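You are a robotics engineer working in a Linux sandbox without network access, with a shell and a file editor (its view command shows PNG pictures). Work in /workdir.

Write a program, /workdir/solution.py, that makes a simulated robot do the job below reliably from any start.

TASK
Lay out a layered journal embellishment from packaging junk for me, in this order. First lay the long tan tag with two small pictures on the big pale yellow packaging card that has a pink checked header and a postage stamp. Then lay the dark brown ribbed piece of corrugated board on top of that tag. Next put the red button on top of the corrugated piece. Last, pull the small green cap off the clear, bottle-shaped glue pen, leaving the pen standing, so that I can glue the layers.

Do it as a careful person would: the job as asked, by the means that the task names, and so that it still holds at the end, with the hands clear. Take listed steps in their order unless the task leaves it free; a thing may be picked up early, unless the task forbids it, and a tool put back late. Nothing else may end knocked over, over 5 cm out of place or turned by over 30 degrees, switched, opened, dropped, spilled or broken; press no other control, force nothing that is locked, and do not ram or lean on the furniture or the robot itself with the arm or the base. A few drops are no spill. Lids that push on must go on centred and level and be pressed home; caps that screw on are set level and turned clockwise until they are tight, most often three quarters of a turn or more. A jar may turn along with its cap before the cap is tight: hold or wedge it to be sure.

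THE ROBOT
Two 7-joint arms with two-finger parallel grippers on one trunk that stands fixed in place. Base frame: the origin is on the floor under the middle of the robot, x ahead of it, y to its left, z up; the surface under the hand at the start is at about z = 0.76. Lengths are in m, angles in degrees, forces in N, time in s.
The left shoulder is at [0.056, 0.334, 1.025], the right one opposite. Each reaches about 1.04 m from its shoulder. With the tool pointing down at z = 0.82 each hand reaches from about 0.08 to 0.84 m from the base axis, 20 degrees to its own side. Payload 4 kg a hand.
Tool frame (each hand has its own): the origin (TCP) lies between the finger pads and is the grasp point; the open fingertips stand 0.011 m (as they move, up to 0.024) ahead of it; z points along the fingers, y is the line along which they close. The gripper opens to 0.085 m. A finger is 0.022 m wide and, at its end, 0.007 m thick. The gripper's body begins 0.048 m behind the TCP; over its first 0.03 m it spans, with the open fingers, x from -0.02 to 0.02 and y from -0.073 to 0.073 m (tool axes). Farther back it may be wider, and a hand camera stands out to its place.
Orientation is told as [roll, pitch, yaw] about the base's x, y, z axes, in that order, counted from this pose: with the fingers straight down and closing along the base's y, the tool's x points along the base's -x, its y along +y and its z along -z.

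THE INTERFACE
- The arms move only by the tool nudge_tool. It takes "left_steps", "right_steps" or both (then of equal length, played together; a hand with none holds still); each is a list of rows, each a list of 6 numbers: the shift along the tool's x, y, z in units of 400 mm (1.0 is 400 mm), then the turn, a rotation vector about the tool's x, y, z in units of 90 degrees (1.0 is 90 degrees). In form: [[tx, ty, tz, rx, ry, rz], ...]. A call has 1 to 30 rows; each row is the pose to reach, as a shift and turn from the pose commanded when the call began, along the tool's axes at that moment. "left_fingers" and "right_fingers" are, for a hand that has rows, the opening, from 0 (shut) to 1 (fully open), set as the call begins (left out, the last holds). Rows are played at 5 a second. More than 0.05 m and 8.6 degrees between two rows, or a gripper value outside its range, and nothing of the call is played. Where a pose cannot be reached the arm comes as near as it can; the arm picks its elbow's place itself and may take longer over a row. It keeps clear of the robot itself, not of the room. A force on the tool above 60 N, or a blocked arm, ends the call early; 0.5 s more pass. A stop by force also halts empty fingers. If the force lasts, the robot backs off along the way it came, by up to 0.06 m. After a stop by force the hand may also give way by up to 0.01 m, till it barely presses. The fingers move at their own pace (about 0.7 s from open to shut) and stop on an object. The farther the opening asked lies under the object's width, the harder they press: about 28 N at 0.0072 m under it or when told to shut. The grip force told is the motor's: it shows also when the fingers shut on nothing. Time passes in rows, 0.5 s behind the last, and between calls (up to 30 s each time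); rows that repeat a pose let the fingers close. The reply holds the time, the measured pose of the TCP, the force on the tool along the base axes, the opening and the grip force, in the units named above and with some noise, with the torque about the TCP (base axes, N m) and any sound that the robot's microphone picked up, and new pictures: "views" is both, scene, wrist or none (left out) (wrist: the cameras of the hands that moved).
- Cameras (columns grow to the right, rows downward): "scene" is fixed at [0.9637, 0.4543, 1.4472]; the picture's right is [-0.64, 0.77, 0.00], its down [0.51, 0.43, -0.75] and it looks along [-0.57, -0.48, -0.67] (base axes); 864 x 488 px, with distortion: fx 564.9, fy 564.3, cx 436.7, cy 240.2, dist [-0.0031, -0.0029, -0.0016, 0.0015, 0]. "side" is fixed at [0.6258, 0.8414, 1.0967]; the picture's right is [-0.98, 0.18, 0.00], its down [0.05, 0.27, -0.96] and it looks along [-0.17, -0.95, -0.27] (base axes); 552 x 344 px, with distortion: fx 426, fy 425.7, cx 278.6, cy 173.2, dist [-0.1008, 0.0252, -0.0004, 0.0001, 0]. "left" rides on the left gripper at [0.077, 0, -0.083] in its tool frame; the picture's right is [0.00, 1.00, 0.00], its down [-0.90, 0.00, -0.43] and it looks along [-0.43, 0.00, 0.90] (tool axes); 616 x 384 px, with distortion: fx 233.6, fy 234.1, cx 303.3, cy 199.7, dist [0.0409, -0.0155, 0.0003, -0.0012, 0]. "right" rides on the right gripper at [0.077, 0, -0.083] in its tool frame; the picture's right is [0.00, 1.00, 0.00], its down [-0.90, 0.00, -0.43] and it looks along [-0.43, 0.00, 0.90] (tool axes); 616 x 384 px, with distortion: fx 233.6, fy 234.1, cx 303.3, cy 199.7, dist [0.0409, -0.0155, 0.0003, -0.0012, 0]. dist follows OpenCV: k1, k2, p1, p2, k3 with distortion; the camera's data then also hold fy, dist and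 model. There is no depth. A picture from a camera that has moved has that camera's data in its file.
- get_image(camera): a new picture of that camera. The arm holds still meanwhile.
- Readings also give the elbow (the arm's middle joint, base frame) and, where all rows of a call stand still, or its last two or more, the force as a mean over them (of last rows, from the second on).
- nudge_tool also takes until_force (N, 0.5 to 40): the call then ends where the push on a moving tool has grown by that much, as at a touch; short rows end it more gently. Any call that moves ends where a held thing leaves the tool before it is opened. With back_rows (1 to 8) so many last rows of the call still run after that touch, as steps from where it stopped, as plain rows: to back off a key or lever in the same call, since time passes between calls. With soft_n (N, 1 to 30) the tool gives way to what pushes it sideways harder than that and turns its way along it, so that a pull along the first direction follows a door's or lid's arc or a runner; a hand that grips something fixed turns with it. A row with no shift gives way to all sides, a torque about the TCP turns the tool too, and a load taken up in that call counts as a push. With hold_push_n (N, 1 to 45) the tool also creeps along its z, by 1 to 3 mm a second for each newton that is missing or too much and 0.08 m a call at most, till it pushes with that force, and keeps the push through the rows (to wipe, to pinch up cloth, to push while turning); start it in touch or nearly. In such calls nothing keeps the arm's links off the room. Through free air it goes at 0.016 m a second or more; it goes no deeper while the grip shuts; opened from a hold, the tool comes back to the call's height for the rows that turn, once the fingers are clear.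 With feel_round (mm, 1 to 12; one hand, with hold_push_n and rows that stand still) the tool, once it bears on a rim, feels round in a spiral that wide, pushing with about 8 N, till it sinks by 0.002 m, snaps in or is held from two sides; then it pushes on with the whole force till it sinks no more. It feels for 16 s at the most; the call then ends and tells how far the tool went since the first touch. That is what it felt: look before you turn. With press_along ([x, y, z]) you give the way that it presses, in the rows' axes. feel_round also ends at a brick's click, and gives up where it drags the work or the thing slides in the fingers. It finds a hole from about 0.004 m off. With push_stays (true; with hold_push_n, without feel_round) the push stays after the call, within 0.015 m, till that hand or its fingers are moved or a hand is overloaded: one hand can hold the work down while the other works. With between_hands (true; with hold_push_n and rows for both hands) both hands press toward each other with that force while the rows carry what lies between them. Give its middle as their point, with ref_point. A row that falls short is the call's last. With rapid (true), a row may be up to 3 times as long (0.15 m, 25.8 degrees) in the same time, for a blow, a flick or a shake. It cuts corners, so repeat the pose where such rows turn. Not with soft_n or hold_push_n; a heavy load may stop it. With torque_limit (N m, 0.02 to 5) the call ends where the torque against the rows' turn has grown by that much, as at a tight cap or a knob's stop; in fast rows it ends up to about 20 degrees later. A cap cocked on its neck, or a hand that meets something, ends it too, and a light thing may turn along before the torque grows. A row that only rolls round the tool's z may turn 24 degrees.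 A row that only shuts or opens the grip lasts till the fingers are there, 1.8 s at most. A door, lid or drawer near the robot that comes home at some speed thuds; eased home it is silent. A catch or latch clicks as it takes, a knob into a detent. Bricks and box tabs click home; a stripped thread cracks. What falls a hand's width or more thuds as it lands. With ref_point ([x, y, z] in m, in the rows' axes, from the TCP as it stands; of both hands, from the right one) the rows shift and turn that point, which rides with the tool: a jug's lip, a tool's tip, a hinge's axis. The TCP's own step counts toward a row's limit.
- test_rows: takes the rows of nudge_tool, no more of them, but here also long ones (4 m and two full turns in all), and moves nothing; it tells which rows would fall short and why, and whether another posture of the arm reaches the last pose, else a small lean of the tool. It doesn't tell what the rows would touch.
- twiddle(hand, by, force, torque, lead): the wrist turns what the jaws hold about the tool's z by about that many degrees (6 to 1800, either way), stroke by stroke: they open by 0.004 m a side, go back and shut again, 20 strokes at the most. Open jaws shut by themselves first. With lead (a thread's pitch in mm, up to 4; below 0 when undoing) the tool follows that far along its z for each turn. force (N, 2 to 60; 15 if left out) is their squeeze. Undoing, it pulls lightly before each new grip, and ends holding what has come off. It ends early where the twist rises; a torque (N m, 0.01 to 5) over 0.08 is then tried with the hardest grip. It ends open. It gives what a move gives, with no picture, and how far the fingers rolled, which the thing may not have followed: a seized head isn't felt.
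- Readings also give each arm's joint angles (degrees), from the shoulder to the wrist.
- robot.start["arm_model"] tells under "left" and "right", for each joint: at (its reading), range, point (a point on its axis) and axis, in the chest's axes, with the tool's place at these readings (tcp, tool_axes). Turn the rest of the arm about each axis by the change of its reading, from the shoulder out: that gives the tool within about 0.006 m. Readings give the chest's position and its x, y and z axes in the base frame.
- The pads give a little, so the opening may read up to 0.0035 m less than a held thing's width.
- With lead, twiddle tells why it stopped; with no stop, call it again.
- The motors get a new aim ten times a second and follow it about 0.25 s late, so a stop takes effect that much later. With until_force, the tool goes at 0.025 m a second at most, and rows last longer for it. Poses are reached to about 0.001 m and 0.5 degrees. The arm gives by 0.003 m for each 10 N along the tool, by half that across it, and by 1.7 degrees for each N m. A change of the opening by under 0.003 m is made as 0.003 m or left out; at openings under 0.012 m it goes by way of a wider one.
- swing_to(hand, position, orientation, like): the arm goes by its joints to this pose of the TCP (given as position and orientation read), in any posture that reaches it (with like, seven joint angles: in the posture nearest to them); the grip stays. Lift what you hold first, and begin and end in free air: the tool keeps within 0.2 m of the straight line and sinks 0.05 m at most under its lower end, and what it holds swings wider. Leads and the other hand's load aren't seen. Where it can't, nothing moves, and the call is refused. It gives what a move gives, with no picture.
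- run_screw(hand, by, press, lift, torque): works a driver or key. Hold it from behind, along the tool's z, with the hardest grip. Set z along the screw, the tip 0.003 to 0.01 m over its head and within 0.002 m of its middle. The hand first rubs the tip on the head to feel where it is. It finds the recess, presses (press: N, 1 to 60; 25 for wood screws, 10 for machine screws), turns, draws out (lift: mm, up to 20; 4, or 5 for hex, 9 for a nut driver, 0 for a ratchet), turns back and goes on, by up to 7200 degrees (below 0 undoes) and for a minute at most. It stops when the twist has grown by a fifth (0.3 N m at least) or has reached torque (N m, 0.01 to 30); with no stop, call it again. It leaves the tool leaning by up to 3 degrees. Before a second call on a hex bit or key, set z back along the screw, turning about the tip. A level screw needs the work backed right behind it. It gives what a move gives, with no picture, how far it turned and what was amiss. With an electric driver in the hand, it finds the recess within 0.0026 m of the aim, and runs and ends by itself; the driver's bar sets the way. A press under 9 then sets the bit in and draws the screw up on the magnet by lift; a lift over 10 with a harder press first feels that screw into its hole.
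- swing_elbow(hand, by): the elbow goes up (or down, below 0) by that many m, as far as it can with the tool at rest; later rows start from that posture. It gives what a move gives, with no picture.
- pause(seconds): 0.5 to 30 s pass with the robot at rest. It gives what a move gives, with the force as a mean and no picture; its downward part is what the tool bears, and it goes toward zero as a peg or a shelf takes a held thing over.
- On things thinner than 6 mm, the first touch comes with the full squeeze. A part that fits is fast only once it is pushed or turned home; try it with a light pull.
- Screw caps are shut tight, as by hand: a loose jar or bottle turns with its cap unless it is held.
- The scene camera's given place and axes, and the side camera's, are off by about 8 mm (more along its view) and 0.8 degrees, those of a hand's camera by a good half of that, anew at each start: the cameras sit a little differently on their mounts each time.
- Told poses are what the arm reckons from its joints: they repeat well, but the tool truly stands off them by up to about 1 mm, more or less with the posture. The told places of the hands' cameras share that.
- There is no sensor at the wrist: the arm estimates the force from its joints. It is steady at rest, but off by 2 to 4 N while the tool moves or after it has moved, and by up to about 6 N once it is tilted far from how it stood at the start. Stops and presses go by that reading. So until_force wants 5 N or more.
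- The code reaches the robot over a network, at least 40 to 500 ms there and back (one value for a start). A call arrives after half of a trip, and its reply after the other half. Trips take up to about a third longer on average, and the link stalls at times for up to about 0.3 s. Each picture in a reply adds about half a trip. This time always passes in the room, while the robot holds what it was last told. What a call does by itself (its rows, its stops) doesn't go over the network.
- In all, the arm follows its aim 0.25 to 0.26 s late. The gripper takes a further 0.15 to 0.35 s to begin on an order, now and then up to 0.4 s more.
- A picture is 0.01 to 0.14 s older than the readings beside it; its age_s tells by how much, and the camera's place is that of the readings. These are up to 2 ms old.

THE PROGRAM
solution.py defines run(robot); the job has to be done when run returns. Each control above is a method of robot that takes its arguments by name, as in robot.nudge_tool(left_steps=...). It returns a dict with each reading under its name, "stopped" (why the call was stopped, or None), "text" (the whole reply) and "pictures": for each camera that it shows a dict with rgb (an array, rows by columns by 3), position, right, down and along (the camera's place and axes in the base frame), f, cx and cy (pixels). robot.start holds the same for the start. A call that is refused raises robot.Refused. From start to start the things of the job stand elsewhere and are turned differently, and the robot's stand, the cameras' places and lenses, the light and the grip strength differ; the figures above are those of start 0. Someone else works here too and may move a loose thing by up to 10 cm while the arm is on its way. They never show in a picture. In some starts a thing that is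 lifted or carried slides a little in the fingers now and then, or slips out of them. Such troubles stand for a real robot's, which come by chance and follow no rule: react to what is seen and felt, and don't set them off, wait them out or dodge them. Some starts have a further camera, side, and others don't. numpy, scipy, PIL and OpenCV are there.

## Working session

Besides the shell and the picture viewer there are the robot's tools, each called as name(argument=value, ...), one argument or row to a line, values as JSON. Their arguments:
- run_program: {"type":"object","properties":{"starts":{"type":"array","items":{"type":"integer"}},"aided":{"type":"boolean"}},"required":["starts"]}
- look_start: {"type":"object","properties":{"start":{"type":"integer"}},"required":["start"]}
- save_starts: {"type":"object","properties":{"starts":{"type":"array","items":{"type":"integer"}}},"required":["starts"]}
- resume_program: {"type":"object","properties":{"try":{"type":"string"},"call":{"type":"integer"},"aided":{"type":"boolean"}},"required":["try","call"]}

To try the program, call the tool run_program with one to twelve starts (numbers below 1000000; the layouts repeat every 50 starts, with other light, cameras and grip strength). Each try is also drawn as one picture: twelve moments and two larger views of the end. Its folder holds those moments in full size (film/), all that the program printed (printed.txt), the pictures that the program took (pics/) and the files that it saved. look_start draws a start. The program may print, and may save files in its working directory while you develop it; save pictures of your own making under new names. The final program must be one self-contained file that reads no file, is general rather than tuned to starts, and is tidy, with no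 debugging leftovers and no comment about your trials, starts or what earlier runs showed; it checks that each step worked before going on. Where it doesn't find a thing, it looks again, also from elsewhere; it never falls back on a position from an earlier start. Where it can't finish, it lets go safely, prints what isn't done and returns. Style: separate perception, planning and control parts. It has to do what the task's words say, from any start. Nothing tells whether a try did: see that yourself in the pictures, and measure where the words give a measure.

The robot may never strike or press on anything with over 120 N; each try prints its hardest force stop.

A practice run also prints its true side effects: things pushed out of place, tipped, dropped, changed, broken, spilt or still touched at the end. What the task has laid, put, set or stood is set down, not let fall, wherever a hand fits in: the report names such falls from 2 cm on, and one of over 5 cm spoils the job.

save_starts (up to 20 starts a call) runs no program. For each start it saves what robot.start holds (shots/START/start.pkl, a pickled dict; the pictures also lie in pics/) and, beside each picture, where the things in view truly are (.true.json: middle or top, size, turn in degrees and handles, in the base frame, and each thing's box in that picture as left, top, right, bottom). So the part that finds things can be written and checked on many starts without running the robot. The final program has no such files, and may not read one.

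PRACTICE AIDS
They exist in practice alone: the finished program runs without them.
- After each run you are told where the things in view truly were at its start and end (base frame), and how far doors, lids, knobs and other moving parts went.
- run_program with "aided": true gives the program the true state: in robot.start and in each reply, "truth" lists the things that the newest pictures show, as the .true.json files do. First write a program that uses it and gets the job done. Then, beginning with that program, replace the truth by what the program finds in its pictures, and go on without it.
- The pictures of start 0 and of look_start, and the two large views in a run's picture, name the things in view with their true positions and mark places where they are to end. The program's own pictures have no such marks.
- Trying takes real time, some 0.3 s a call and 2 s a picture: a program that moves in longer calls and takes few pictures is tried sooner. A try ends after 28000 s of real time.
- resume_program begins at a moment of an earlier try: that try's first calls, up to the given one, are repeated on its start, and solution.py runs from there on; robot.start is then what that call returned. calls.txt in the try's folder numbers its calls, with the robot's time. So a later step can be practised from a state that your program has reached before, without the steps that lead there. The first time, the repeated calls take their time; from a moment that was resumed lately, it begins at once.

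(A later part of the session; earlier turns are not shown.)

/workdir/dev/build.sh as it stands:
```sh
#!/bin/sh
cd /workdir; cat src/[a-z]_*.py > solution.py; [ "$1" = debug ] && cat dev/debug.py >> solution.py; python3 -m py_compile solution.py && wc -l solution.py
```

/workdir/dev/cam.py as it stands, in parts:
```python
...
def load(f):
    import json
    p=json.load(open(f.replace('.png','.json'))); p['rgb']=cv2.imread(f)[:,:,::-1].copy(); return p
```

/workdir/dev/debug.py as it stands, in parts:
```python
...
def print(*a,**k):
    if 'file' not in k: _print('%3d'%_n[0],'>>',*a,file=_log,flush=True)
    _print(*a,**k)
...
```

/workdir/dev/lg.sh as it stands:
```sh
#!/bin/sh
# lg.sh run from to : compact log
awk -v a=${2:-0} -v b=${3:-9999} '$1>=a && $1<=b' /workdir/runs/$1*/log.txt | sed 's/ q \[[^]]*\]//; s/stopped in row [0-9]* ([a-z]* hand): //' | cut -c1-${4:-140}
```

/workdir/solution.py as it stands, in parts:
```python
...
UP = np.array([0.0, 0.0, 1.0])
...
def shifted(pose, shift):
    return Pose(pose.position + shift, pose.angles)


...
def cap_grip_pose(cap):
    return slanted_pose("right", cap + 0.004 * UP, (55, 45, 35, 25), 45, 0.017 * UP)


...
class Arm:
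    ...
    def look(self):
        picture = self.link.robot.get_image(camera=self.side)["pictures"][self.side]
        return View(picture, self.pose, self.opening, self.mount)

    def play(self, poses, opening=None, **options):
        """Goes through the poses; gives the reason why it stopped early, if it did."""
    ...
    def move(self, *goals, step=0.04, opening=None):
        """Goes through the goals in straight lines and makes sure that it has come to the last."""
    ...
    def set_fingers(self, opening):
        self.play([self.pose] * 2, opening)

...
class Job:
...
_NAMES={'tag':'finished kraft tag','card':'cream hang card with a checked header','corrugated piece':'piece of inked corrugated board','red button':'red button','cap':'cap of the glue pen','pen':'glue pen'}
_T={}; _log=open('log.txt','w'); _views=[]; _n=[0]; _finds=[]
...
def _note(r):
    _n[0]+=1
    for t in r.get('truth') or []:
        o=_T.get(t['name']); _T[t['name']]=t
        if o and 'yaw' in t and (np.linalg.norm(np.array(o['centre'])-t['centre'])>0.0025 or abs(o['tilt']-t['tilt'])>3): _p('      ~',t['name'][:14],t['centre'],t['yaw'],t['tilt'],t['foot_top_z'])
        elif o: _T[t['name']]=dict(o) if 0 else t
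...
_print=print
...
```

```bash
cd /workdir && dev/lg.sh 033_start22 0 9999 150 | grep -nE ">>" ; dev/lg.sh 033_start22 85 215 150 | grep -vE "travel|swing|park" | head -150
```

```text
24: 26 >> Done: looking over the table.
90: 76 >> Done: laying the tag on the card.
123:103 >> Done: laying the corrugated piece on the tag.
152:126 >> Done: putting the red button on the piece.
177:147 >> Done: pulling the cap off the glue pen.
201:162 >> Done: setting the cap down.
230:179 >> Trouble: the fingers did not get hold of the red button.
261:199 >> Trouble: the fingers did not get hold of the red button.
283:217 >> Trouble: something is under the fingers.
304:235 >> Trouble: something is under the fingers.
327:253 >> Trouble: something is under the fingers.
357:273 >> Trouble: the fingers did not get hold of the red button.
386:293 >> Trouble: the fingers did not get hold of the red button.
391:296 >> Stopped: the fingers did not get hold of the red button. Not done: checking the layers and clearing the hands.
 86    find corrugated piece 0.05 [0.52, 0.039, 0.76] 220 err [-3.8, 1.6] 0.2
 87 t238 set_fingers<hover<pick l [0.5175, 0.0396, 0.8108] [0, 0, -140] Fz 1.6 w 0.0525 0.0 
 88 t240 touch_down<pick<stack l [0.5198, 0.0383, 0.7888] [0, 0, -140] Fz 1.2 w 0.0525 0.0 
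 89 t242 touch_down<pick<stack l [0.5199, 0.0379, 0.78] [0, 0, -140] Fz 2.8 w 0.0525 0.0 the force on the tool changed by as much as was asked; the c
 90 t243 move<pick<stack l [0.5191, 0.0388, 0.781] [0, 0, -140] Fz 1.2 w 0.0525 0.1 
 91 t245 set_fingers<pick<stack l [0.5196, 0.0387, 0.7822] [0, 0, -140] Fz 4.4 w 0.0388 20.0 
 92 t246 move<rise<pick l [0.5198, 0.0384, 0.7998] [0, 0, -140] Fz 0.6 w 0.0388 20.3 
 92       ~ piece of inked [0.52, 0.031, 0.779] 142.0 1 [0.775, 0.782]
 93 t248 move<carry<stack l [0.6063, 0.1255, 0.7992] [0, 0, -172] Fz 1.8 w 0.0388 20.1 
 93       ~ piece of inked [0.603, 0.119, 0.778] 110.0 1 [0.775, 0.781]
 94 t250 move<carry<put l [0.7651, 0.145, 0.8013] [0, 4, -173] Fz 1.9 w 0.0388 20.3 
 94       ~ piece of inked [0.763, 0.139, 0.78] 109.0 5 [0.774, 0.787]
 95 t252 touch_down<put<stack l [0.7646, 0.1456, 0.7937] [0, 4, -173] Fz 1.4 w 0.0388 20.7 
 95       ~ piece of inked [0.763, 0.14, 0.773] 109.0 5 [0.767, 0.779]
 96 t255 touch_down<put<stack l [0.7645, 0.1451, 0.7849] [0, 4, -172] Fz 1.9 w 0.0388 20.4 the force on the tool changed by as much as was asked; the 
 96       ~ piece of inked [0.763, 0.139, 0.764] 110.0 3 [0.76, 0.769]
 97 t256 move<rise<put l [0.7645, 0.1451, 0.785] [0, 4, -172] Fz 1.6 w 0.0388 19.9 
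 98 t258 set_fingers<put<stack l [0.7641, 0.1451, 0.7861] [0, 4, -172] Fz 0.9 w 0.05 0.1 
 99 t260 move<rise<put l [0.7644, 0.1453, 0.8163] [0, 4, -172] Fz -0.4 w 0.05 0.0 
101    find corrugated piece 0.03 [0.766, 0.145, 0.763] 188 err [-3.4, 0.8] -0.4
103    find tag 0.03 [0.765, 0.145, 0.762] 188 err [-4.5, 3.3] -0.7
103 >> Done: laying the corrugated piece on the tag.
105    find red button 0.03 [0.582, 0.126, 0.76] 0 err [1.1, 0.3] 0.0
107    find corrugated piece 0.03 [0.766, 0.145, 0.763] 188 err [-3.2, 0.9] -0.3
109    find red button 0.05 [0.582, 0.126, 0.76] -0 err [1.4, 0.1] 0.0
110 t276 set_fingers<hover<pick l [0.5821, 0.1265, 0.8141] [0, 0, 158] Fz 0.7 w 0.0336 0.0 
111 t278 touch_down<pick<stack l [0.5824, 0.1254, 0.791] [0, 0, 158] Fz 2.5 w 0.0336 0.0 
112 t281 touch_down<pick<stack l [0.5817, 0.1262, 0.7825] [0, 0, 158] Fz 2.4 w 0.0336 0.1 the force on the tool changed by as much as was asked; the c
113 t282 move<pick<stack l [0.583, 0.126, 0.7827] [0, 0, 158] Fz 0.8 w 0.0336 0.1 
114 t284 set_fingers<pick<stack l [0.5828, 0.1253, 0.7835] [0, 0, 158] Fz 3.2 w 0.0157 21.5 
115 t286 move<rise<pick l [0.5827, 0.1265, 0.8013] [0, 0, 158] Fz 1.6 w 0.0157 20.3 
115       ~ red button [0.581, 0.127, 0.779] 23.0 0 [0.777, 0.781]
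116 t287 move<carry<stack l [0.607, 0.1233, 0.802] [0, 0, -172] Fz 1.2 w 0.0157 20.7 
116       ~ red button [0.605, 0.123, 0.78] 52.0 0 [0.778, 0.781]
117 t289 move<carry<put l [0.7644, 0.1452, 0.8024] [0, 4, -172] Fz 1.9 w 0.0157 20.3 
117       ~ red button [0.764, 0.145, 0.78] 52.0 4 [0.778, 0.783]
118 t290 touch_down<put<stack l [0.7642, 0.1456, 0.7973] [0, 4, -172] Fz 1.3 w 0.0157 20.6 
118       ~ red button [0.764, 0.145, 0.775] 52.0 4 [0.773, 0.778]
119 t293 touch_down<put<stack l [0.7637, 0.1456, 0.7893] [0, 4, -173] Fz 1.6 w 0.0157 20.7 the force on the tool changed by as much as was asked; the 
119       ~ red button [0.763, 0.145, 0.767] 52.0 4 [0.765, 0.769]
120 t294 move<rise<put l [0.7637, 0.1456, 0.7893] [0, 4, -173] Fz 1.4 w 0.0157 20.3 
121 t296 set_fingers<put<stack l [0.7636, 0.1456, 0.7893] [0, 4, -172] Fz 0.3 w 0.0262 0.2 
122 t297 move<rise<put l [0.7639, 0.1451, 0.8202] [0, 4, -172] Fz 1.6 w 0.0262 0.1 
124    find red button 0.03 [0.764, 0.15, 0.766] -1 err [1.1, 4.0] 0.0
126    find corrugated piece 0.03 [0.766, 0.146, 0.763] 187 err [-3.8, 1.1] -0.6
126 >> Done: putting the red button on the piece.
131    find cap [0.8363, 0.0309, 0.8685] err [0.3, -0.1, -2.5]
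133 t316 move<hold_pen<pull_cap l [0.806, 0.0825, 0.8438] [0, 70, 120] Fz 2.6 w 0.0623 0.0 
136    find cap [0.8358, 0.0319, 0.8675] err [-0.2, 0.9, -3.5]
137 t325 move<hold_pen<pull_cap l [0.8335, 0.0354, 0.8221] [0, 70, 120] Fz 3.6 w 0.0623 0.0 
138 t326 move<hold_pen<pull_cap r [0.8125, -0.0008, 0.9122] [0, 45, -125] Fz -0.7 w 0.0399 0.2 
140    find cap [0.8359, 0.0319, 0.8673] err [-0.1, 0.9, -3.7]
141 t329 set_fingers<hold_pen<pull_cap l [0.8336, 0.0357, 0.8225] [0, 70, 120] Fz 3.7 w 0.0336 20.8 
143    find cap [0.8357, 0.0317, 0.8673] err [0.7, 1.7, -3.7]
144 t333 move<pull_cap<attempt r [0.8291, 0.0218, 0.883] [0, 45, -125] Fz -0.1 w 0.0399 0.0 
145 t335 set_fingers<pull_cap<attempt r [0.8291, 0.0211, 0.8859] [0, 45, -125] Fz 3.2 w 0.0109 20.5 
145       ~ glue pen [0.837, 0.034, 0.819] -113.0 3 [0.761, 0.876]
145       ~ cap of the glu [0.839, 0.035, 0.871] -113.0 2 [0.862, 0.881]
146 t338 pull_cap<attempt<run r [0.8288, 0.022, 0.9176] [0, 45, -125] Fz 0.2 w 0.0105 21.4 
146       ~ finished kraft [0.754, 0.168, 0.765] -168.0 3 [0.761, 0.769]
146       ~ cream hang car [0.775, 0.181, 0.765] -88.0 3 [0.76, 0.771]
146       ~ piece of inked [0.759, 0.162, 0.767] 114.0 3 [0.762, 0.772]
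146       ~ red button [0.764, 0.136, 0.767] 54.0 4 [0.765, 0.769]
146       ~ cap of the glu [0.839, 0.036, 0.902] -112.0 4 [0.892, 0.912]
146       ~ small postmark [0.915, -0.028, 0.762] -66.0 1 [0.762, 0.763]
147 >> Done: pulling the cap off the glue pen.
148 t341 move<lower_cap<put_cap_down r [0.6339, 0.0202, 0.8136] [0, 45, -125] Fz -0.2 w 0.0105 20.6 
148       ~ cap of the glu [0.645, 0.035, 0.799] -112.0 4 [0.789, 0.808]
149 t343 touch_down<lower_cap<put_cap_down r [0.6333, 0.0208, 0.7921] [0, 45, -125] Fz 0.8 w 0.0105 20.9 
149       ~ cap of the glu [0.644, 0.035, 0.777] -112.0 4 [0.767, 0.787]
150 t345 touch_down<lower_cap<put_cap_down r [0.6328, 0.0201, 0.7851] [0, 45, -125] Fz 1.6 w 0.0105 21.1 the force on the tool changed by as much as w
150       ~ cap of the glu [0.643, 0.035, 0.77] -112.0 4 [0.76, 0.78]
151 t347 set_fingers<lower_cap<put_cap_down r [0.6329, 0.0203, 0.7852] [0, 45, -125] Fz 0.5 w 0.0297 0.1 
151       ~ cap of the glu [0.643, 0.034, 0.769] -112.0 0 [0.76, 0.779]
152 t349 move<lower_cap<put_cap_down r [0.6164, -0.003, 0.8437] [0, 45, -125] Fz 0.1 w 0.0297 0.1 
153 t351 set_fingers<release_pen<put_cap_down l [0.8335, 0.0357, 0.8224] [0, 70, 120] Fz 1.9 w 0.0623 0.0 
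153       ~ glue pen [0.834, 0.029, 0.817] -103.0 0 [0.761, 0.874]
154 t353 move<release_pen<put_cap_down l [0.8141, 0.0684, 0.8355] [0, 70, 120] Fz 1.6 w 0.0623 0.0 
154       ~ plain white ca [0.799, 0.161, 0.762] -99.0 2 [0.76, 0.765]
154       ~ plum-headed st [0.871, 0.178, 0.764] -132.0 2 [0.76, 0.767]
155 t354 move<release_pen<put_cap_down l [0.806, 0.0835, 0.8439] [0, 70, 120] Fz 1.9 w 0.0623 0.1 
155       ~ windmill posta [0.852, 0.208, 0.769] -89.0 3 [0.769, 0.77]
156    likeness 0.8650878667831421
160    find cap 0.03 [0.644, 0.035, 0.76] 0 err [0.7, 0.8] 0.0
162    find cap 0.03 [0.644, 0.035, 0.76] 0 err [1.2, 0.9] 0.0
162 >> Done: setting the cap down.
164    find card 0.03 none
164    find card 0.14 [0.765, 0.18, 0.76] 3 err [-0.7, -1.2] 0.6
165    find tag 0.05 [0.761, 0.168, 0.762] 192 err [-4.4, 2.7] -0.1
166    find corrugated piece 0.05 [0.762, 0.169, 0.763] 192 err [-3.8, 0.7] 0.5
167    find red button 0.05 [0.765, 0.137, 0.766] -0 err [1.2, 0.8] 0.0
169    find red button 0.03 [0.765, 0.137, 0.762] -0 err [0.7, 0.8] 0.0
171    find corrugated piece 0.03 [0.762, 0.169, 0.763] 192 err [-3.7, 0.8] 0.3
173    find red button 0.05 [0.765, 0.135, 0.762] -0 err [0.6, -0.7] 0.0
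174 t385 set_fingers<hover<pick l [0.7624, 0.1359, 0.8158] [4, 0, -105] Fz 1.6 w 0.0339 0.0 
175 t387 touch_down<pick<stack l [0.7622, 0.1342, 0.7924] [4, 0, -116] Fz 1.2 w 0.0339 0.0 
176 t388 touch_down<pick<stack l [0.7624, 0.1341, 0.7894] [4, 1, -116] Fz 3.2 w 0.0339 0.2 the force on the tool changed by as much as was asked; the 
176       ~ red button [0.764, 0.136, 0.764] 54.0 5 [0.762, 0.767]
176       ~ windmill posta [0.852, 0.209, 0.765] -89.0 1 [0.764, 0.766]
177 t390 touch_down<pick<stack l [0.7626, 0.1341, 0.7892] [4, 1, -116] Fz 4.1 w 0.0339 0.2 the force on the tool changed by as much as was asked; the 
178 t391 move<pick<stack l [0.7625, 0.1342, 0.7893] [4, 1, -116] Fz 3.9 w 0.0339 0.5 
179 t393 set_fingers<pick<stack l [0.7623, 0.1343, 0.7893] [4, 1, -116] Fz 4.6 w 0.0084 0.4 
179       ~ finished kraft [0.766, 0.163, 0.763] -168.0 1 [0.761, 0.765]
179       ~ cream hang car [0.787, 0.175, 0.762] -88.0 1 [0.76, 0.765]
179       ~ piece of inked [0.771, 0.157, 0.764] 114.0 2 [0.76, 0.768]
179       ~ red button [0.776, 0.13, 0.764] 53.0 4 [0.762, 0.767]
179       ~ plain white ca [0.811, 0.155, 0.761] -100.0 1 [0.76, 0.763]
179       ~ windmill posta [0.864, 0.202, 0.764] -89.0 1 [0.764, 0.765]
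179       ~ plum-headed st [0.883, 0.172, 0.762] -133.0 1 [0.76, 0.764]
179       ~ grey snippet [0.936, 0.142, 0.761] -70.0 0 [0.761, 0.761]
179 >> Trouble: the fingers did not get hold of the red button.
180 t396 withdraw<attempt<run l [0.7588, 0.136, 0.8534] [4, 1, -116] Fz -0.4 w 0.0084 0.0 
180       ~ cream hang car [0.787, 0.176, 0.765] -88.0 2 [0.76, 0.77]
180       ~ windmill posta [0.864, 0.203, 0.768] -89.0 2 [0.768, 0.769]
184    find card 0.03 [0.781, 0.179, 0.76] 2 err [3.8, 2.6] 0.4
185    find tag 0.05 [0.772, 0.163, 0.762] 192 err [-4.4, 3.3] -0.8
186    find corrugated piece 0.05 [0.773, 0.163, 0.763] 192 err [-2.7, 0.9] -0.2
187    find red button 0.05 [0.776, 0.131, 0.762] -0 err [0.9, -0.0] 0.0
189    find red button 0.03 [0.776, 0.131, 0.762] -0 err [1.3, 0.2] 0.0
191    find corrugated piece 0.03 [0.773, 0.163, 0.763] 192 err [-3.0, 1.0] -0.2
193    find red button 0.05 [0.777, 0.132, 0.762] 0 err [1.8, 1.2] 0.0
194 t426 set_fingers<hover<pick l [0.7733, 0.1297, 0.8153] [-6, 0, 74] Fz 3.2 w 0.0336 0.0 
195 t428 touch_down<pick<stack l [0.7743, 0.1325, 0.7945] [-6, 1, 84] Fz 2.4 w 0.0336 0.0 
196 t430 touch_down<pick<stack l [0.775, 0.1333, 0.7888] [-6, 1, 84] Fz 2.4 w 0.0336 0.1 the force on the tool changed by as much as was asked; the c
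197 t432 touch_down<pick<stack l [0.7749, 0.1331, 0.7876] [-6, 1, 84] Fz 4.0 w 0.0339 0.4 the force on the tool changed by as much as was asked; the c
197       ~ windmill posta [0.863, 0.203, 0.765] -89.0 1 [0.764, 0.766]
198 t433 move<pick<stack l [0.7745, 0.1326, 0.7874] [-6, 1, 85] Fz 3.1 w 0.0339 0.2 
199 t435 set_fingers<pick<stack l [0.7745, 0.1328, 0.7886] [-6, 1, 85] Fz 3.3 w 0.0101 0.0 
199       ~ finished kraft [0.77, 0.163, 0.763] -169.0 1 [0.761, 0.765]
199       ~ cream hang car [0.791, 0.175, 0.763] -89.0 1 [0.76, 0.765]
199       ~ piece of inked [0.775, 0.158, 0.764] 111.0 2 [0.76, 0.769]
199       ~ red button [0.784, 0.129, 0.765] 59.0 1 [0.763, 0.766]
199       ~ plain white ca [0.814, 0.155, 0.761] -99.0 1 [0.76, 0.763]
199       ~ windmill posta [0.869, 0.201, 0.765] -90.0 1 [0.764, 0.765]
199       ~ plum-headed st [0.886, 0.172, 0.762] -133.0 0 [0.76, 0.764]
199 >> Trouble: the fingers did not get hold of the red button.
200 t438 withdraw<attempt<run l [0.7694, 0.135, 0.8522] [-6, 1, 85] Fz 1.8 w 0.0101 0.0 
200       ~ red button [0.784, 0.129, 0.766] 59.0 6 [0.764, 0.769]
200       ~ windmill posta [0.869, 0.201, 0.768] -90.0 2 [0.767, 0.769]
204    find card 0.03 [0.785, 0.179, 0.76] 2 err [3.9, 3.5] 0.5
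205    find tag 0.05 [0.776, 0.163, 0.762] 191 err [-3.8, 2.6] -0.3
206    find corrugated piece 0.05 [0.777, 0.165, 0.763] 189 err [-2.8, 0.4] 0.2
207    find red button 0.05 [0.784, 0.13, 0.763] 0 err [0.3, 1.3] 0.0
209    find red button 0.03 [0.784, 0.13, 0.762] 1 err [0.4, 1.4] 0.0
211    find corrugated piece 0.03 [0.777, 0.165, 0.763] 189 err [-3.2, 0.4] 0.3
213    find red button 0.05 [0.784, 0.129, 0.762] 0 err [0.0, 0.2] 0.0
214 t463 set_fingers<hover<pick l [0.7818, 0.1309, 0.815] [7, 1, -116] Fz 1.7 w 0.0343 0.1 
215 t465 touch_down<pick<stack l [0.7813, 0.1293, 0.7934] [6, 2, -126] Fz 1.3 w 0.0343 0.0 
```

View /workdir/runs/033_start22/film.png

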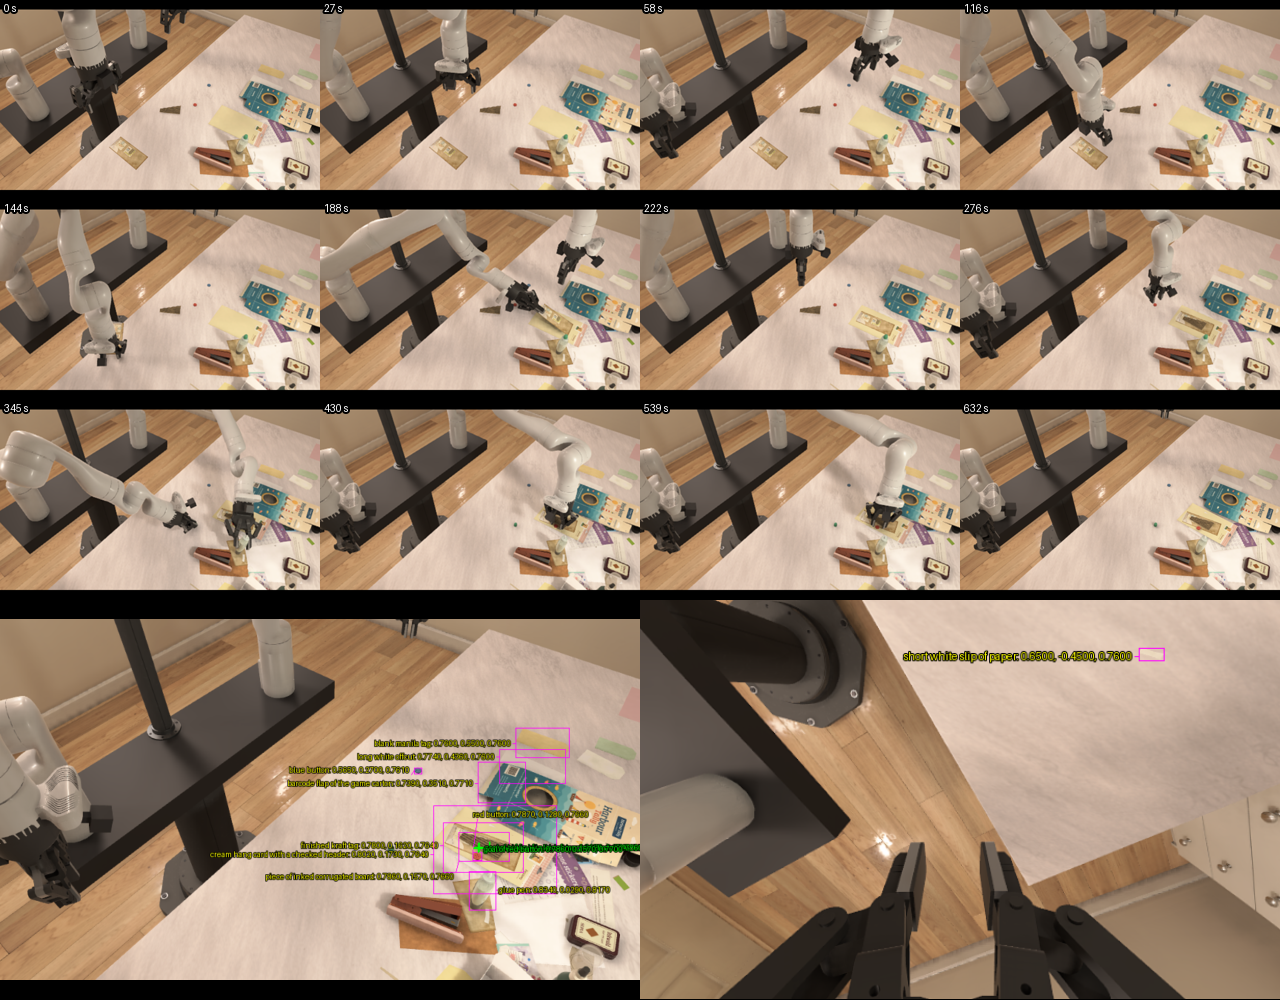

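```bash
cd /workdir && for d in runs/0{23,28,33}_start*; do echo "== $d"; awk '/set_fingers<hold_pen/{f=1} /Done: setting the cap/{f=0} f' $d/log.txt | sed 's/ q \[[^]]*\]//' | grep -E "set_fingers<hold_pen|set_fingers<pull_cap|move<pull_cap| pull_cap<attempt|set_fingers<release|~ (glue|fini|cream|piece|red|aged|brown)" | cut -c1-120; done | head -230
```

```text
== runs/023_start10
159 t330 set_fingers<hold_pen<pull_cap l [0.7844, 0.0841, 0.8243] [0, 70, 120] Fz 2.5 w 0.0337 33.1 
162 t332 move<pull_cap<attempt r [0.7794, 0.0709, 0.8857] [0, 45, -125] Fz 0.3 w 0.04 0.1 
163 t334 set_fingers<pull_cap<attempt r [0.7781, 0.0699, 0.886] [0, 45, -125] Fz 1.4 w 0.0118 30.2 
164 t336 pull_cap<attempt<run r [0.7784, 0.0707, 0.9194] [0, 45, -125] Fz -1.1 w 0.0115 29.8 
== runs/023_start3
212 t478 set_fingers<hold_pen<pull_cap l [0.7824, 0.0338, 0.8233] [0, 70, 120] Fz -2.8 w 0.0336 25.3 
215 t482 move<pull_cap<attempt r [0.7744, 0.0181, 0.8844] [0, 45, -125] Fz 0.3 w 0.0396 0.0 
216 t484 set_fingers<pull_cap<attempt r [0.7747, 0.0172, 0.8854] [0, 45, -125] Fz 3.0 w 0.0116 31.1 
217 t487 pull_cap<attempt<run r [0.7746, 0.018, 0.9177] [0, 45, -125] Fz -0.3 w 0.0112 30.6 
== runs/023_start6
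145 t324 set_fingers<hold_pen<pull_cap l [0.7841, 0.0856, 0.8212] [0, 70, 120] Fz 0.5 w 0.0336 23.6 
148 t327 move<pull_cap<attempt r [0.7779, 0.0698, 0.8823] [0, 45, -125] Fz 3.4 w 0.04 0.1 
149 t330 set_fingers<pull_cap<attempt r [0.7765, 0.0695, 0.8855] [0, 45, -125] Fz 5.6 w 0.0113 29.6 
150 t332 pull_cap<attempt<run r [0.7774, 0.0702, 0.9163] [0, 45, -125] Fz 2.8 w 0.0113 30.1 
== runs/023_start7
142 t296 set_fingers<hold_pen<pull_cap l [0.8338, 0.0334, 0.8221] [0, 70, 120] Fz 1.0 w 0.0335 20.3 
145 t298 move<pull_cap<attempt r [0.828, 0.0198, 0.8832] [0, 45, -125] Fz -0.7 w 0.0403 0.0 
146 t299 set_fingers<pull_cap<attempt r [0.8275, 0.0197, 0.8856] [0, 45, -125] Fz 2.6 w 0.0115 14.6 
147 t302 pull_cap<attempt<run r [0.8276, 0.0201, 0.9177] [0, 45, -125] Fz 0.1 w 0.0101 22.7 
== runs/023_start8
149 t300 set_fingers<hold_pen<pull_cap l [0.833, 0.0334, 0.8242] [0, 70, 120] Fz 1.9 w 0.0336 19.4 
149       ~ glue pen [0.834, 0.03, 0.818] -116.0 3 [0.761, 0.876]
152 t303 move<pull_cap<attempt r [0.8255, 0.0175, 0.8867] [0, 45, -125] Fz 3.2 w 0.04 0.1 
153 t304 set_fingers<pull_cap<attempt r [0.8254, 0.0174, 0.8866] [0, 45, -125] Fz 3.2 w 0.0115 13.4 
154 t307 pull_cap<attempt<run r [0.8257, 0.0173, 0.9207] [0, 45, -125] Fz 2.5 w 0.0115 13.2 
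== runs/023_start9
191 t423 set_fingers<hold_pen<pull_cap l [0.7831, -0.0147, 0.8246] [0, 70, 120] Fz -1.2 w 0.0337 20.8 
194 t426 move<pull_cap<attempt r [0.778, -0.0288, 0.8873] [0, 45, -125] Fz -3.4 w 0.0405 0.0 
195 t427 set_fingers<pull_cap<attempt r [0.7779, -0.0292, 0.8872] [0, 45, -124] Fz -3.1 w 0.0121 21.8 
196 t430 pull_cap<attempt<run r [0.7777, -0.0287, 0.9213] [0, 45, -125] Fz -3.1 w 0.0117 22.6 
== runs/028_start11
156 t348 set_fingers<hold_pen<pull_cap l [0.7341, 0.0336, 0.8228] [0, 70, 120] Fz -0.6 w 0.0337 15.9 
159 t352 move<pull_cap<attempt r [0.7264, 0.0195, 0.8845] [0, 45, -125] Fz 1.8 w 0.0399 0.1 
160 t353 set_fingers<pull_cap<attempt r [0.7261, 0.0196, 0.885] [0, 45, -125] Fz 4.0 w 0.0121 18.7 
161 t356 pull_cap<attempt<run r [0.7264, 0.0191, 0.9178] [0, 45, -125] Fz 1.9 w 0.01 17.3 
168 t369 set_fingers<release_pen<put_cap_down l [0.7334, 0.034, 0.8226] [-1, 70, 120] Fz 0.1 w 0.0615 0.1 
168       ~ glue pen [0.732, 0.031, 0.818] -108.0 2 [0.761, 0.876]
== runs/028_start12
150 t303 set_fingers<hold_pen<pull_cap l [0.7838, -0.0165, 0.8237] [0, 70, 120] Fz -2.9 w 0.0336 21.9 
153 t306 move<pull_cap<attempt r [0.7768, -0.0304, 0.8849] [0, 45, -125] Fz -0.3 w 0.0401 0.1 
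154 t308 set_fingers<pull_cap<attempt r [0.7766, -0.0312, 0.8866] [0, 45, -125] Fz 1.7 w 0.012 25.0 
155 t310 pull_cap<attempt<run r [0.7765, -0.0305, 0.9201] [0, 45, -125] Fz -0.6 w 0.0115 24.2 
162 t322 set_fingers<release_pen<put_cap_down l [0.784, -0.0165, 0.8239] [0, 70, 120] Fz -1.7 w 0.0619 0.0 
== runs/028_start13
147 t307 set_fingers<hold_pen<pull_cap l [0.783, 0.0856, 0.8222] [1, 70, 121] Fz 1.4 w 0.0337 19.2 
150 t309 move<pull_cap<attempt r [0.7779, 0.0705, 0.8837] [0, 45, -125] Fz 0.7 w 0.0403 0.0 
151 t311 set_fingers<pull_cap<attempt r [0.778, 0.0701, 0.8862] [0, 45, -125] Fz 3.6 w 0.0115 18.7 
152 t313 pull_cap<attempt<run r [0.7784, 0.0705, 0.9184] [0, 45, -125] Fz 1.0 w 0.0111 17.9 
159 t328 set_fingers<release_pen<recover l [0.7828, 0.0855, 0.8224] [1, 70, 121] Fz 0.2 w 0.0622 0.1 
== runs/028_start14
153 t341 set_fingers<hold_pen<pull_cap l [0.7852, 0.0357, 0.8204] [0, 70, 120] Fz -1.4 w 0.0336 32.1 
156 t344 move<pull_cap<attempt r [0.7803, 0.0226, 0.8827] [0, 45, -125] Fz 0.1 w 0.0403 0.1 
157 t345 set_fingers<pull_cap<attempt r [0.7802, 0.0221, 0.8846] [0, 45, -125] Fz 3.5 w 0.0113 29.6 
158 t348 pull_cap<attempt<run r [0.7803, 0.0225, 0.916] [0, 45, -125] Fz -0.8 w 0.0113 29.1 
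165 t360 set_fingers<release_pen<put_cap_down l [0.7857, 0.0357, 0.8205] [0, 70, 120] Fz -0.4 w 0.0621 0.1 
== runs/028_start15
== runs/028_start16
149 t367 set_fingers<hold_pen<pull_cap l [0.7817, -0.016, 0.8243] [0, 70, 120] Fz 2.3 w 0.0336 20.3 
152 t371 move<pull_cap<attempt r [0.7744, -0.0305, 0.8865] [0, 45, -125] Fz 1.3 w 0.0396 0.1 
153 t373 set_fingers<pull_cap<attempt r [0.7742, -0.0315, 0.8866] [0, 45, -125] Fz 2.1 w 0.012 15.2 
154 t375 pull_cap<attempt<run r [0.7739, -0.0311, 0.9208] [0, 45, -125] Fz 1.5 w 0.0115 15.4 
161 t389 set_fingers<release_pen<put_cap_down l [0.7818, -0.0158, 0.8244] [0, 70, 120] Fz 3.9 w 0.0619 0.1 
== runs/028_start17
226 t493 set_fingers<hold_pen<pull_cap l [0.7831, 0.0338, 0.8217] [1, 70, 121] Fz -0.2 w 0.0336 17.9 
229 t496 move<pull_cap<attempt r [0.7759, 0.0186, 0.8826] [0, 45, -125] Fz 0.9 w 0.0403 0.1 
230 t498 set_fingers<pull_cap<attempt r [0.7761, 0.018, 0.8851] [0, 45, -125] Fz 2.5 w 0.0112 18.6 
231 t500 pull_cap<attempt<run r [0.7767, 0.0188, 0.9178] [0, 45, -125] Fz 1.5 w 0.0109 18.1 
238 t512 set_fingers<release_pen<put_cap_down l [0.7831, 0.0337, 0.8219] [1, 70, 121] Fz -0.4 w 0.0621 0.0 
== runs/028_start18
249 t595 set_fingers<hold_pen<pull_cap l [0.7812, -0.0159, 0.8231] [1, 70, 121] Fz 3.1 w 0.0334 19.7 
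249       ~ glue pen [0.784, -0.02, 0.818] -116.0 3 [0.761, 0.876]
252 t599 move<pull_cap<attempt r [0.7739, -0.0316, 0.8842] [0, 45, -125] Fz -0.9 w 0.0399 0.0 
253 t601 set_fingers<pull_cap<attempt r [0.774, -0.0322, 0.8856] [0, 45, -125] Fz 1.4 w 0.0118 23.9 
254 t604 pull_cap<attempt<run r [0.7737, -0.0316, 0.9185] [0, 45, -125] Fz -2.1 w 0.011 23.2 
261 t618 set_fingers<release_pen<put_cap_down l [0.7814, -0.0157, 0.8233] [1, 70, 121] Fz 4.3 w 0.0619 0.0 
== runs/028_start19
160 t353 set_fingers<hold_pen<pull_cap l [0.8321, 0.0342, 0.8254] [0, 70, 120] Fz 0.2 w 0.0337 20.0 
163 t356 move<pull_cap<attempt r [0.8252, 0.0193, 0.8866] [0, 45, -125] Fz 1.0 w 0.04 0.1 
164 t358 set_fingers<pull_cap<attempt r [0.8254, 0.0189, 0.8863] [0, 45, -125] Fz 0.6 w 0.0121 15.6 
165 t360 pull_cap<attempt<run r [0.8256, 0.0195, 0.9206] [0, 45, -125] Fz -1.4 w 0.0103 12.4 
173 t375 set_fingers<release_pen<put_cap_down l [0.832, 0.0337, 0.8252] [0, 70, 120] Fz 1.2 w 0.062 0.1 
== runs/028_start20
148 t316 set_fingers<hold_pen<pull_cap l [0.7827, 0.0349, 0.8235] [-1, 70, 119] Fz -0.8 w 0.0335 22.4 
151 t318 move<pull_cap<attempt r [0.7766, 0.0194, 0.8851] [0, 45, -125] Fz 3.4 w 0.0404 0.1 
152 t320 set_fingers<pull_cap<attempt r [0.7764, 0.0191, 0.8861] [0, 45, -125] Fz 4.2 w 0.012 22.9 
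153 t322 pull_cap<attempt<run r [0.7768, 0.02, 0.9195] [0, 45, -125] Fz 1.1 w 0.0116 22.2 
160 t334 set_fingers<release_pen<put_cap_down l [0.7828, 0.0348, 0.8233] [-1, 70, 119] Fz 0.4 w 0.062 0.1 
== runs/033_start15
158 t334 set_fingers<hold_pen<pull_cap l [0.8321, -0.0158, 0.8233] [0, 70, 119] Fz 2.0 w 0.0336 19.6 
158       ~ glue pen [0.834, -0.02, 0.818] -116.0 3 [0.761, 0.876]
161 t337 move<pull_cap<attempt r [0.8256, -0.0314, 0.8845] [0, 45, -125] Fz 0.8 w 0.0397 0.1 
162 t338 set_fingers<pull_cap<attempt r [0.8255, -0.0316, 0.8862] [0, 45, -125] Fz 2.6 w 0.012 19.6 
163 t341 pull_cap<attempt<run r [0.8255, -0.0317, 0.9189] [0, 45, -125] Fz -1.1 w 0.0097 20.8 
169 t355 set_fingers<release_pen<withdraw l [0.832, -0.0158, 0.8233] [0, 70, 119] Fz 0.4 w 0.0624 0.0 
== runs/033_start21
141 t287 set_fingers<hold_pen<pull_cap l [0.7834, 0.0347, 0.8225] [0, 70, 120] Fz 3.6 w 0.0336 17.8 
144 t290 move<pull_cap<attempt r [0.7766, 0.0206, 0.8834] [0, 45, -125] Fz 0.4 w 0.0399 0.2 
145 t291 set_fingers<pull_cap<attempt r [0.777, 0.0198, 0.8857] [0, 45, -125] Fz 2.8 w 0.0115 19.6 
146 t294 pull_cap<attempt<run r [0.7769, 0.0209, 0.9177] [0, 45, -125] Fz -0.4 w 0.0112 19.2 
153 t305 set_fingers<release_pen<put_cap_down l [0.7831, 0.035, 0.8225] [0, 70, 120] Fz 1.5 w 0.0619 0.1 
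== runs/033_start22
141 t329 set_fingers<hold_pen<pull_cap l [0.8336, 0.0357, 0.8225] [0, 70, 120] Fz 3.7 w 0.0336 20.8 
144 t333 move<pull_cap<attempt r [0.8291, 0.0218, 0.883] [0, 45, -125] Fz -0.1 w 0.0399 0.0 
145 t335 set_fingers<pull_cap<attempt r [0.8291, 0.0211, 0.8859] [0, 45, -125] Fz 3.2 w 0.0109 20.5 
145       ~ glue pen [0.837, 0.034, 0.819] -113.0 3 [0.761, 0.876]
146 t338 pull_cap<attempt<run r [0.8288, 0.022, 0.9176] [0, 45, -125] Fz 0.2 w 0.0105 21.4 
146       ~ finished kraft [0.754, 0.168, 0.765] -168.0 3 [0.761, 0.769]
146       ~ cream hang car [0.775, 0.181, 0.765] -88.0 3 [0.76, 0.771]
146       ~ piece of inked [0.759, 0.162, 0.767] 114.0 3 [0.762, 0.772]
146       ~ red button [0.764, 0.136, 0.767] 54.0 4 [0.765, 0.769]
153 t351 set_fingers<release_pen<put_cap_down l [0.8335, 0.0357, 0.8224] [0, 70, 120] Fz 1.9 w 0.0623 0.0 
153       ~ glue pen [0.834, 0.029, 0.817] -103.0 0 [0.761, 0.874]
== runs/033_start23
184 t364 set_fingers<hold_pen<pull_cap l [0.7835, 0.0349, 0.8235] [0, 70, 120] Fz 2.0 w 0.0335 27.1 
187 t367 move<pull_cap<attempt r [0.7762, 0.019, 0.8842] [0, 45, -125] Fz 0.1 w 0.0402 0.0 
188 t368 set_fingers<pull_cap<attempt r [0.7764, 0.0188, 0.885] [0, 45, -125] Fz 3.4 w 0.0117 24.4 
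189 t371 pull_cap<attempt<run r [0.7761, 0.0193, 0.9185] [0, 45, -125] Fz 0.6 w 0.0117 23.5 
196 t382 set_fingers<release_pen<put_cap_down l [0.7832, 0.0346, 0.823] [0, 70, 120] Fz 2.3 w 0.062 0.0 
== runs/033_start24
161 t365 set_fingers<hold_pen<pull_cap l [0.7835, -0.0158, 0.8225] [-1, 70, 119] Fz -0.7 w 0.0337 31.0 
164 t368 move<pull_cap<attempt r [0.7771, -0.0298, 0.8837] [0, 45, -125] Fz -0.5 w 0.04 0.1 
165 t370 set_fingers<pull_cap<attempt r [0.7772, -0.0309, 0.8862] [0, 45, -125] Fz 2.1 w 0.0112 25.1 
166 t373 pull_cap<attempt<run r [0.777, -0.0299, 0.918] [0, 45, -125] Fz -1.2 w 0.0112 24.7 
173 t386 set_fingers<release_pen<put_cap_down l [0.7836, -0.0156, 0.8228] [-1, 70, 119] Fz -2.4 w 0.062 0.1 
== runs/033_start25
158 t350 set_fingers<hold_pen<pull_cap l [0.7323, -0.017, 0.823] [-1, 70, 119] Fz 1.9 w 0.0336 23.1 
158       ~ glue pen [0.734, -0.02, 0.818] -116.0 3 [0.761, 0.876]
161 t353 move<pull_cap<attempt r [0.7239, -0.0324, 0.8839] [0, 45, -125] Fz -0.2 w 0.0403 0.1 
162 t355 set_fingers<pull_cap<attempt r [0.7246, -0.0331, 0.8856] [0, 45, -125] Fz 2.7 w 0.0115 29.0 
163 t357 pull_cap<attempt<run r [0.7246, -0.0326, 0.9182] [0, 45, -125] Fz -0.6 w 0.0112 28.0 
170 t370 set_fingers<release_pen<put_cap_down l [0.7329, -0.017, 0.8228] [-1, 70, 119] Fz 1.9 w 0.0621 0.1 
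== runs/033_start26
160 t367 set_fingers<hold_pen<pull_cap l [0.8335, 0.0347, 0.823] [0, 70, 120] Fz 0.7 w 0.0336 18.0 
163 t370 move<pull_cap<attempt r [0.8285, 0.0209, 0.8839] [0, 45, -125] Fz -0.7 w 0.0399 0.0 
164 t373 set_fingers<pull_cap<attempt r [0.8279, 0.0204, 0.8861] [0, 45, -125] Fz 2.2 w 0.0115 21.0 
165 t375 pull_cap<attempt<run r [0.8287, 0.0214, 0.9188] [0, 45, -125] Fz -0.4 w 0.0115 21.0 
172 t389 set_fingers<release_pen<put_cap_down l [0.8335, 0.0347, 0.823] [0, 70, 120] Fz -1.6 w 0.0619 0.0 
== runs/033_start27
195 t424 set_fingers<hold_pen<pull_cap l [0.7843, -0.0159, 0.8229] [0, 70, 120] Fz 0.1 w 0.0336 31.0 
198 t427 move<pull_cap<attempt r [0.7791, -0.0297, 0.8822] [0, 45, -125] Fz 1.6 w 0.0403 0.0 
199 t428 set_fingers<pull_cap<attempt r [0.7787, -0.0309, 0.885] [0, 45, -125] Fz 4.3 w 0.0112 22.2 
199       ~ glue pen [0.787, -0.016, 0.818] -114.0 0 [0.761, 0.875]
200 t431 pull_cap<attempt<run r [0.7785, -0.03, 0.9167] [0, 45, -125] Fz 0.5 w 0.0109 21.0 
200       ~ glue pen [0.785, -0.019, 0.818] -114.0 1 [0.761, 0.875]
207 t443 set_fingers<release_pen<put_cap_down l [0.7846, -0.0163, 0.8225] [0, 70, 120] Fz -0.7 w 0.0614 0.1 
== runs/033_start28
146 t301 set_fingers<hold_pen<pull_cap l [0.7841, -0.015, 0.8219] [0, 70, 120] Fz 2.2 w 0.0335 25.5 
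149 t304 move<pull_cap<attempt r [0.78, -0.0286, 0.8836] [0, 45, -125] Fz -1.5 w 0.0402 0.1 
150 t306 set_fingers<pull_cap<attempt r [0.7794, -0.0287, 0.8857] [0, 45, -125] Fz 2.1 w 0.0117 27.1 
151 t308 pull_cap<attempt<run r [0.7801, -0.0285, 0.9176] [0, 45, -125] Fz -2.8 w 0.0117 43.0 
151       ~ glue pen [0.786, -0.019, 0.818] -115.0 1 [0.761, 0.875]
158 t320 set_fingers<release_pen<put_cap_down l [0.7838, -0.0154, 0.822] [0, 70, 120] Fz 1.0 w 0.062 0.1 
== runs/033_start29
185 t412 set_fingers<hold_pen<pull_cap l [0.7826, -0.0138, 0.8245] [0, 70, 120] Fz -0.8 w 0.0336 26.8 
188 t415 move<pull_cap<attempt r [0.7756, -0.0294, 0.8846] [0, 45, -125] Fz 2.0 w 0.0399 0.2 
189 t417 set_fingers<pull_cap<attempt r [0.7752, -0.0299, 0.8854] [0, 45, -125] Fz 2.9 w 0.012 23.0 
190 t419 pull_cap<attempt<run r [0.7751, -0.0298, 0.9191] [0, 45, -124] Fz 0.7 w 0.0117 4.4 
197 t431 set_fingers<release_pen<put_cap_down l [0.7827, -0.0138, 0.8244] [0, 70, 120] Fz -0.5 w 0.0621 0.0 
```

```bash
cd /workdir && ls runs/033_start22 && sed -n 136,150p runs/033_start22/calls.txt | cut -c1-250; python3 - <<'E'
import pickle
v=pickle.load(open('runs/033_start22/views.pkl','rb'))
for x in v:
    if x['n'] in (143,147):
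        print(x['n'],x['side'])
        for k,t in x['T'].items():
            c=t.get('centre')
            if c and abs(c[0]-0.82)<0.16 and abs(c[1]-0.06)<0.2: print('   ',k,c,t.get('yaw'),t.get('tilt'),t.get('size'),t.get('foot_top_z'))
E
```

```text
calls.txt
film
film.png
log.txt
pics
printed.txt
solution.py
views.pkl
136 322.0 s get_image
137 324.9 s nudge_tool
138 326.3 s nudge_tool
139 326.6 s get_image
140 327.0 s get_image
141 329.4 s nudge_tool
142 329.7 s get_image
143 330.2 s get_image
144 332.9 s nudge_tool
145 335.2 s nudge_tool
146 337.8 s nudge_tool
147 338.0 s get_image
148 341.1 s nudge_tool
149 342.9 s nudge_tool
150 345.1 s nudge_tool
143 right
    finished kraft tag [0.758, 0.146, 0.762] -172.0 1 [0.152, 0.065, 0.003] [0.761, 0.764]
    cream hang card with a checked header [0.778, 0.145, 0.762] -85.0 1 [0.125, 0.209, 0.0] [0.76, 0.764]
    piece of inked corrugated board [0.763, 0.14, 0.764] 110.0 2 [0.049, 0.099, 0.004] [0.76, 0.768]
    red button [0.763, 0.146, 0.767] 52.0 1 [0.016, 0.016, 0.003] [0.765, 0.769]
    glue pen [0.836, 0.031, 0.818] -116.0 1 [0.036, 0.029, 0.114] [0.761, 0.875]
    rose-gold stapler [0.779, -0.061, 0.774] 13.0 90 [0.14, 0.028, 0.029] [0.76, 0.788]
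    staple magazine [0.777, -0.05, 0.774] None None None None
    stapler arm [0.78, -0.028, 0.774] None None None None
    brown kraft card [0.81, -0.039, 0.76] -56.0 0 [0.105, 0.172, 0.0] [0.76, 0.76]
    cap of the glue pen [0.835, 0.03, 0.871] -116.0 1 [0.014, 0.014, 0.019] [0.862, 0.881]
    aged tan card [0.839, 0.035, 0.761] -135.0 1 [0.067, 0.108, 0.0] [0.76, 0.762]
    pale yellow card [0.872, -0.128, 0.76] -96.0 0 [0.064, 0.052, 0.0] [0.76, 0.76]
    strip of tape backing [0.862, 0.023, 0.762] None None None None
    plain white card [0.803, 0.157, 0.76] -97.0 0 [0.124, 0.122, 0.0] [0.76, 0.761]
    windmill postage stamp [0.853, 0.177, 0.763] -86.0 1 [0.03, 0.03, 0.0] [0.763, 0.764]
    plum-headed sticker card sealed in its sleeve [0.875, 0.177, 0.761] -132.0 0 [0.181, 0.114, 0.001] [0.76, 0.762]
    thin torn strip [0.892, 0.051, 0.76] None None None None
    big white backing board [0.942, 0.08, 0.76] -57.0 0 [0.175, 0.177, 0.0] [0.76, 0.76]
    scrap of clear film [0.918, 0.035, 0.761] None None None None
    angular white scrap [0.913, -0.002, 0.76] -71.0 0 [0.033, 0.045, 0.0] [0.76, 0.761]
    small postmarked scrap [0.921, -0.032, 0.761] -76.0 1 [0.036, 0.029, 0.0] [0.761, 0.762]
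147 left
    finished kraft tag [0.754, 0.168, 0.765] -168.0 3 [0.152, 0.065, 0.003] [0.761, 0.769]
    cream hang card with a checked header [0.775, 0.181, 0.765] -88.0 3 [0.125, 0.209, 0.0] [0.76, 0.771]
    piece of inked corrugated board [0.759, 0.162, 0.767] 114.0 3 [0.049, 0.099, 0.004] [0.762, 0.772]
    red button [0.764, 0.136, 0.767] 54.0 4 [0.016, 0.016, 0.003] [0.765, 0.769]
    glue pen [0.836, 0.032, 0.82] -108.0 3 [0.036, 0.029, 0.114] [0.763, 0.878]
    rose-gold stapler [0.779, -0.061, 0.774] 13.0 90 [0.14, 0.028, 0.029] [0.76, 0.788]
    staple magazine [0.777, -0.05, 0.774] None None None None
    stapler arm [0.78, -0.028, 0.774] None None None None
    brown kraft card [0.81, -0.039, 0.76] -56.0 0 [0.105, 0.172, 0.0] [0.76, 0.76]
    cap of the glue pen [0.839, 0.036, 0.902] -112.0 4 [0.014, 0.014, 0.019] [0.892, 0.911]
    aged tan card [0.838, 0.034, 0.761] -134.0 0 [0.067, 0.108, 0.0] [0.76, 0.761]
    pale yellow card [0.872, -0.128, 0.76] -96.0 0 [0.064, 0.052, 0.0] [0.76, 0.76]
    strip of tape backing [0.862, 0.022, 0.761] None None None None
    plain white card [0.803, 0.157, 0.76] -97.0 0 [0.124, 0.122, 0.0] [0.76, 0.761]
    windmill postage stamp [0.853, 0.177, 0.763] -86.0 1 [0.03, 0.03, 0.0] [0.763, 0.764]
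    plum-headed sticker card sealed in its sleeve [0.875, 0.177, 0.761] -132.0 0 [0.181, 0.114, 0.001] [0.76, 0.762]
    thin torn strip [0.892, 0.05, 0.76] None None None None
    big white backing board [0.942, 0.08, 0.76] -57.0 0 [0.175, 0.177, 0.0] [0.76, 0.76]
    scrap of clear film [0.918, 0.035, 0.76] None None None None
    angular white scrap [0.911, -0.002, 0.761] -70.0 0 [0.033, 0.045, 0.0] [0.761, 0.761]
    small postmarked scrap [0.915, -0.028, 0.762] -66.0 1 [0.036, 0.029, 0.0] [0.762, 0.763]
```

```bash
cd /workdir && cat > dev/e14.py <<'E'
def _st(tag):
    g=lambda n:_T.get(n) and (_T[n]['centre'],_T[n].get('yaw'),_T[n].get('tilt'),_T[n].get('foot_top_z',[0])[0])
    r=job.link.readings
    _print(tag,'L',r['left_position'],r['left_wrist_force'],'R',r['right_position'],r['right_wrist_force'],r['right_grip_width'],'pen',g('glue pen'),'cap',g('cap of the glue pen')[0],'card',g(_NAMES['card']) and g(_NAMES['card'])[0])
def run(robot):
    global job
    _note(robot.start); _n[0]=0
    job=Job(robot); job.cap=np.array([0.8357,0.0317,0.8673]); job.left.yaw_guide=120; job.right.yaw_guide=-125
    job.left.look(); _st('start')
    p=job.right
    p.move(cap_grip_pose(job.cap),step=0.006); _st('at')
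    p.set_fingers(0.004); _st('shut')
    grip=p.pose
    for k in range(1,16):
        p.play([shifted(grip,k*0.0012*UP)]*3); _st(k)
E
dev/build.sh debug && cat dev/e14.py >> solution.py
```

```text
1563 solution.py
```

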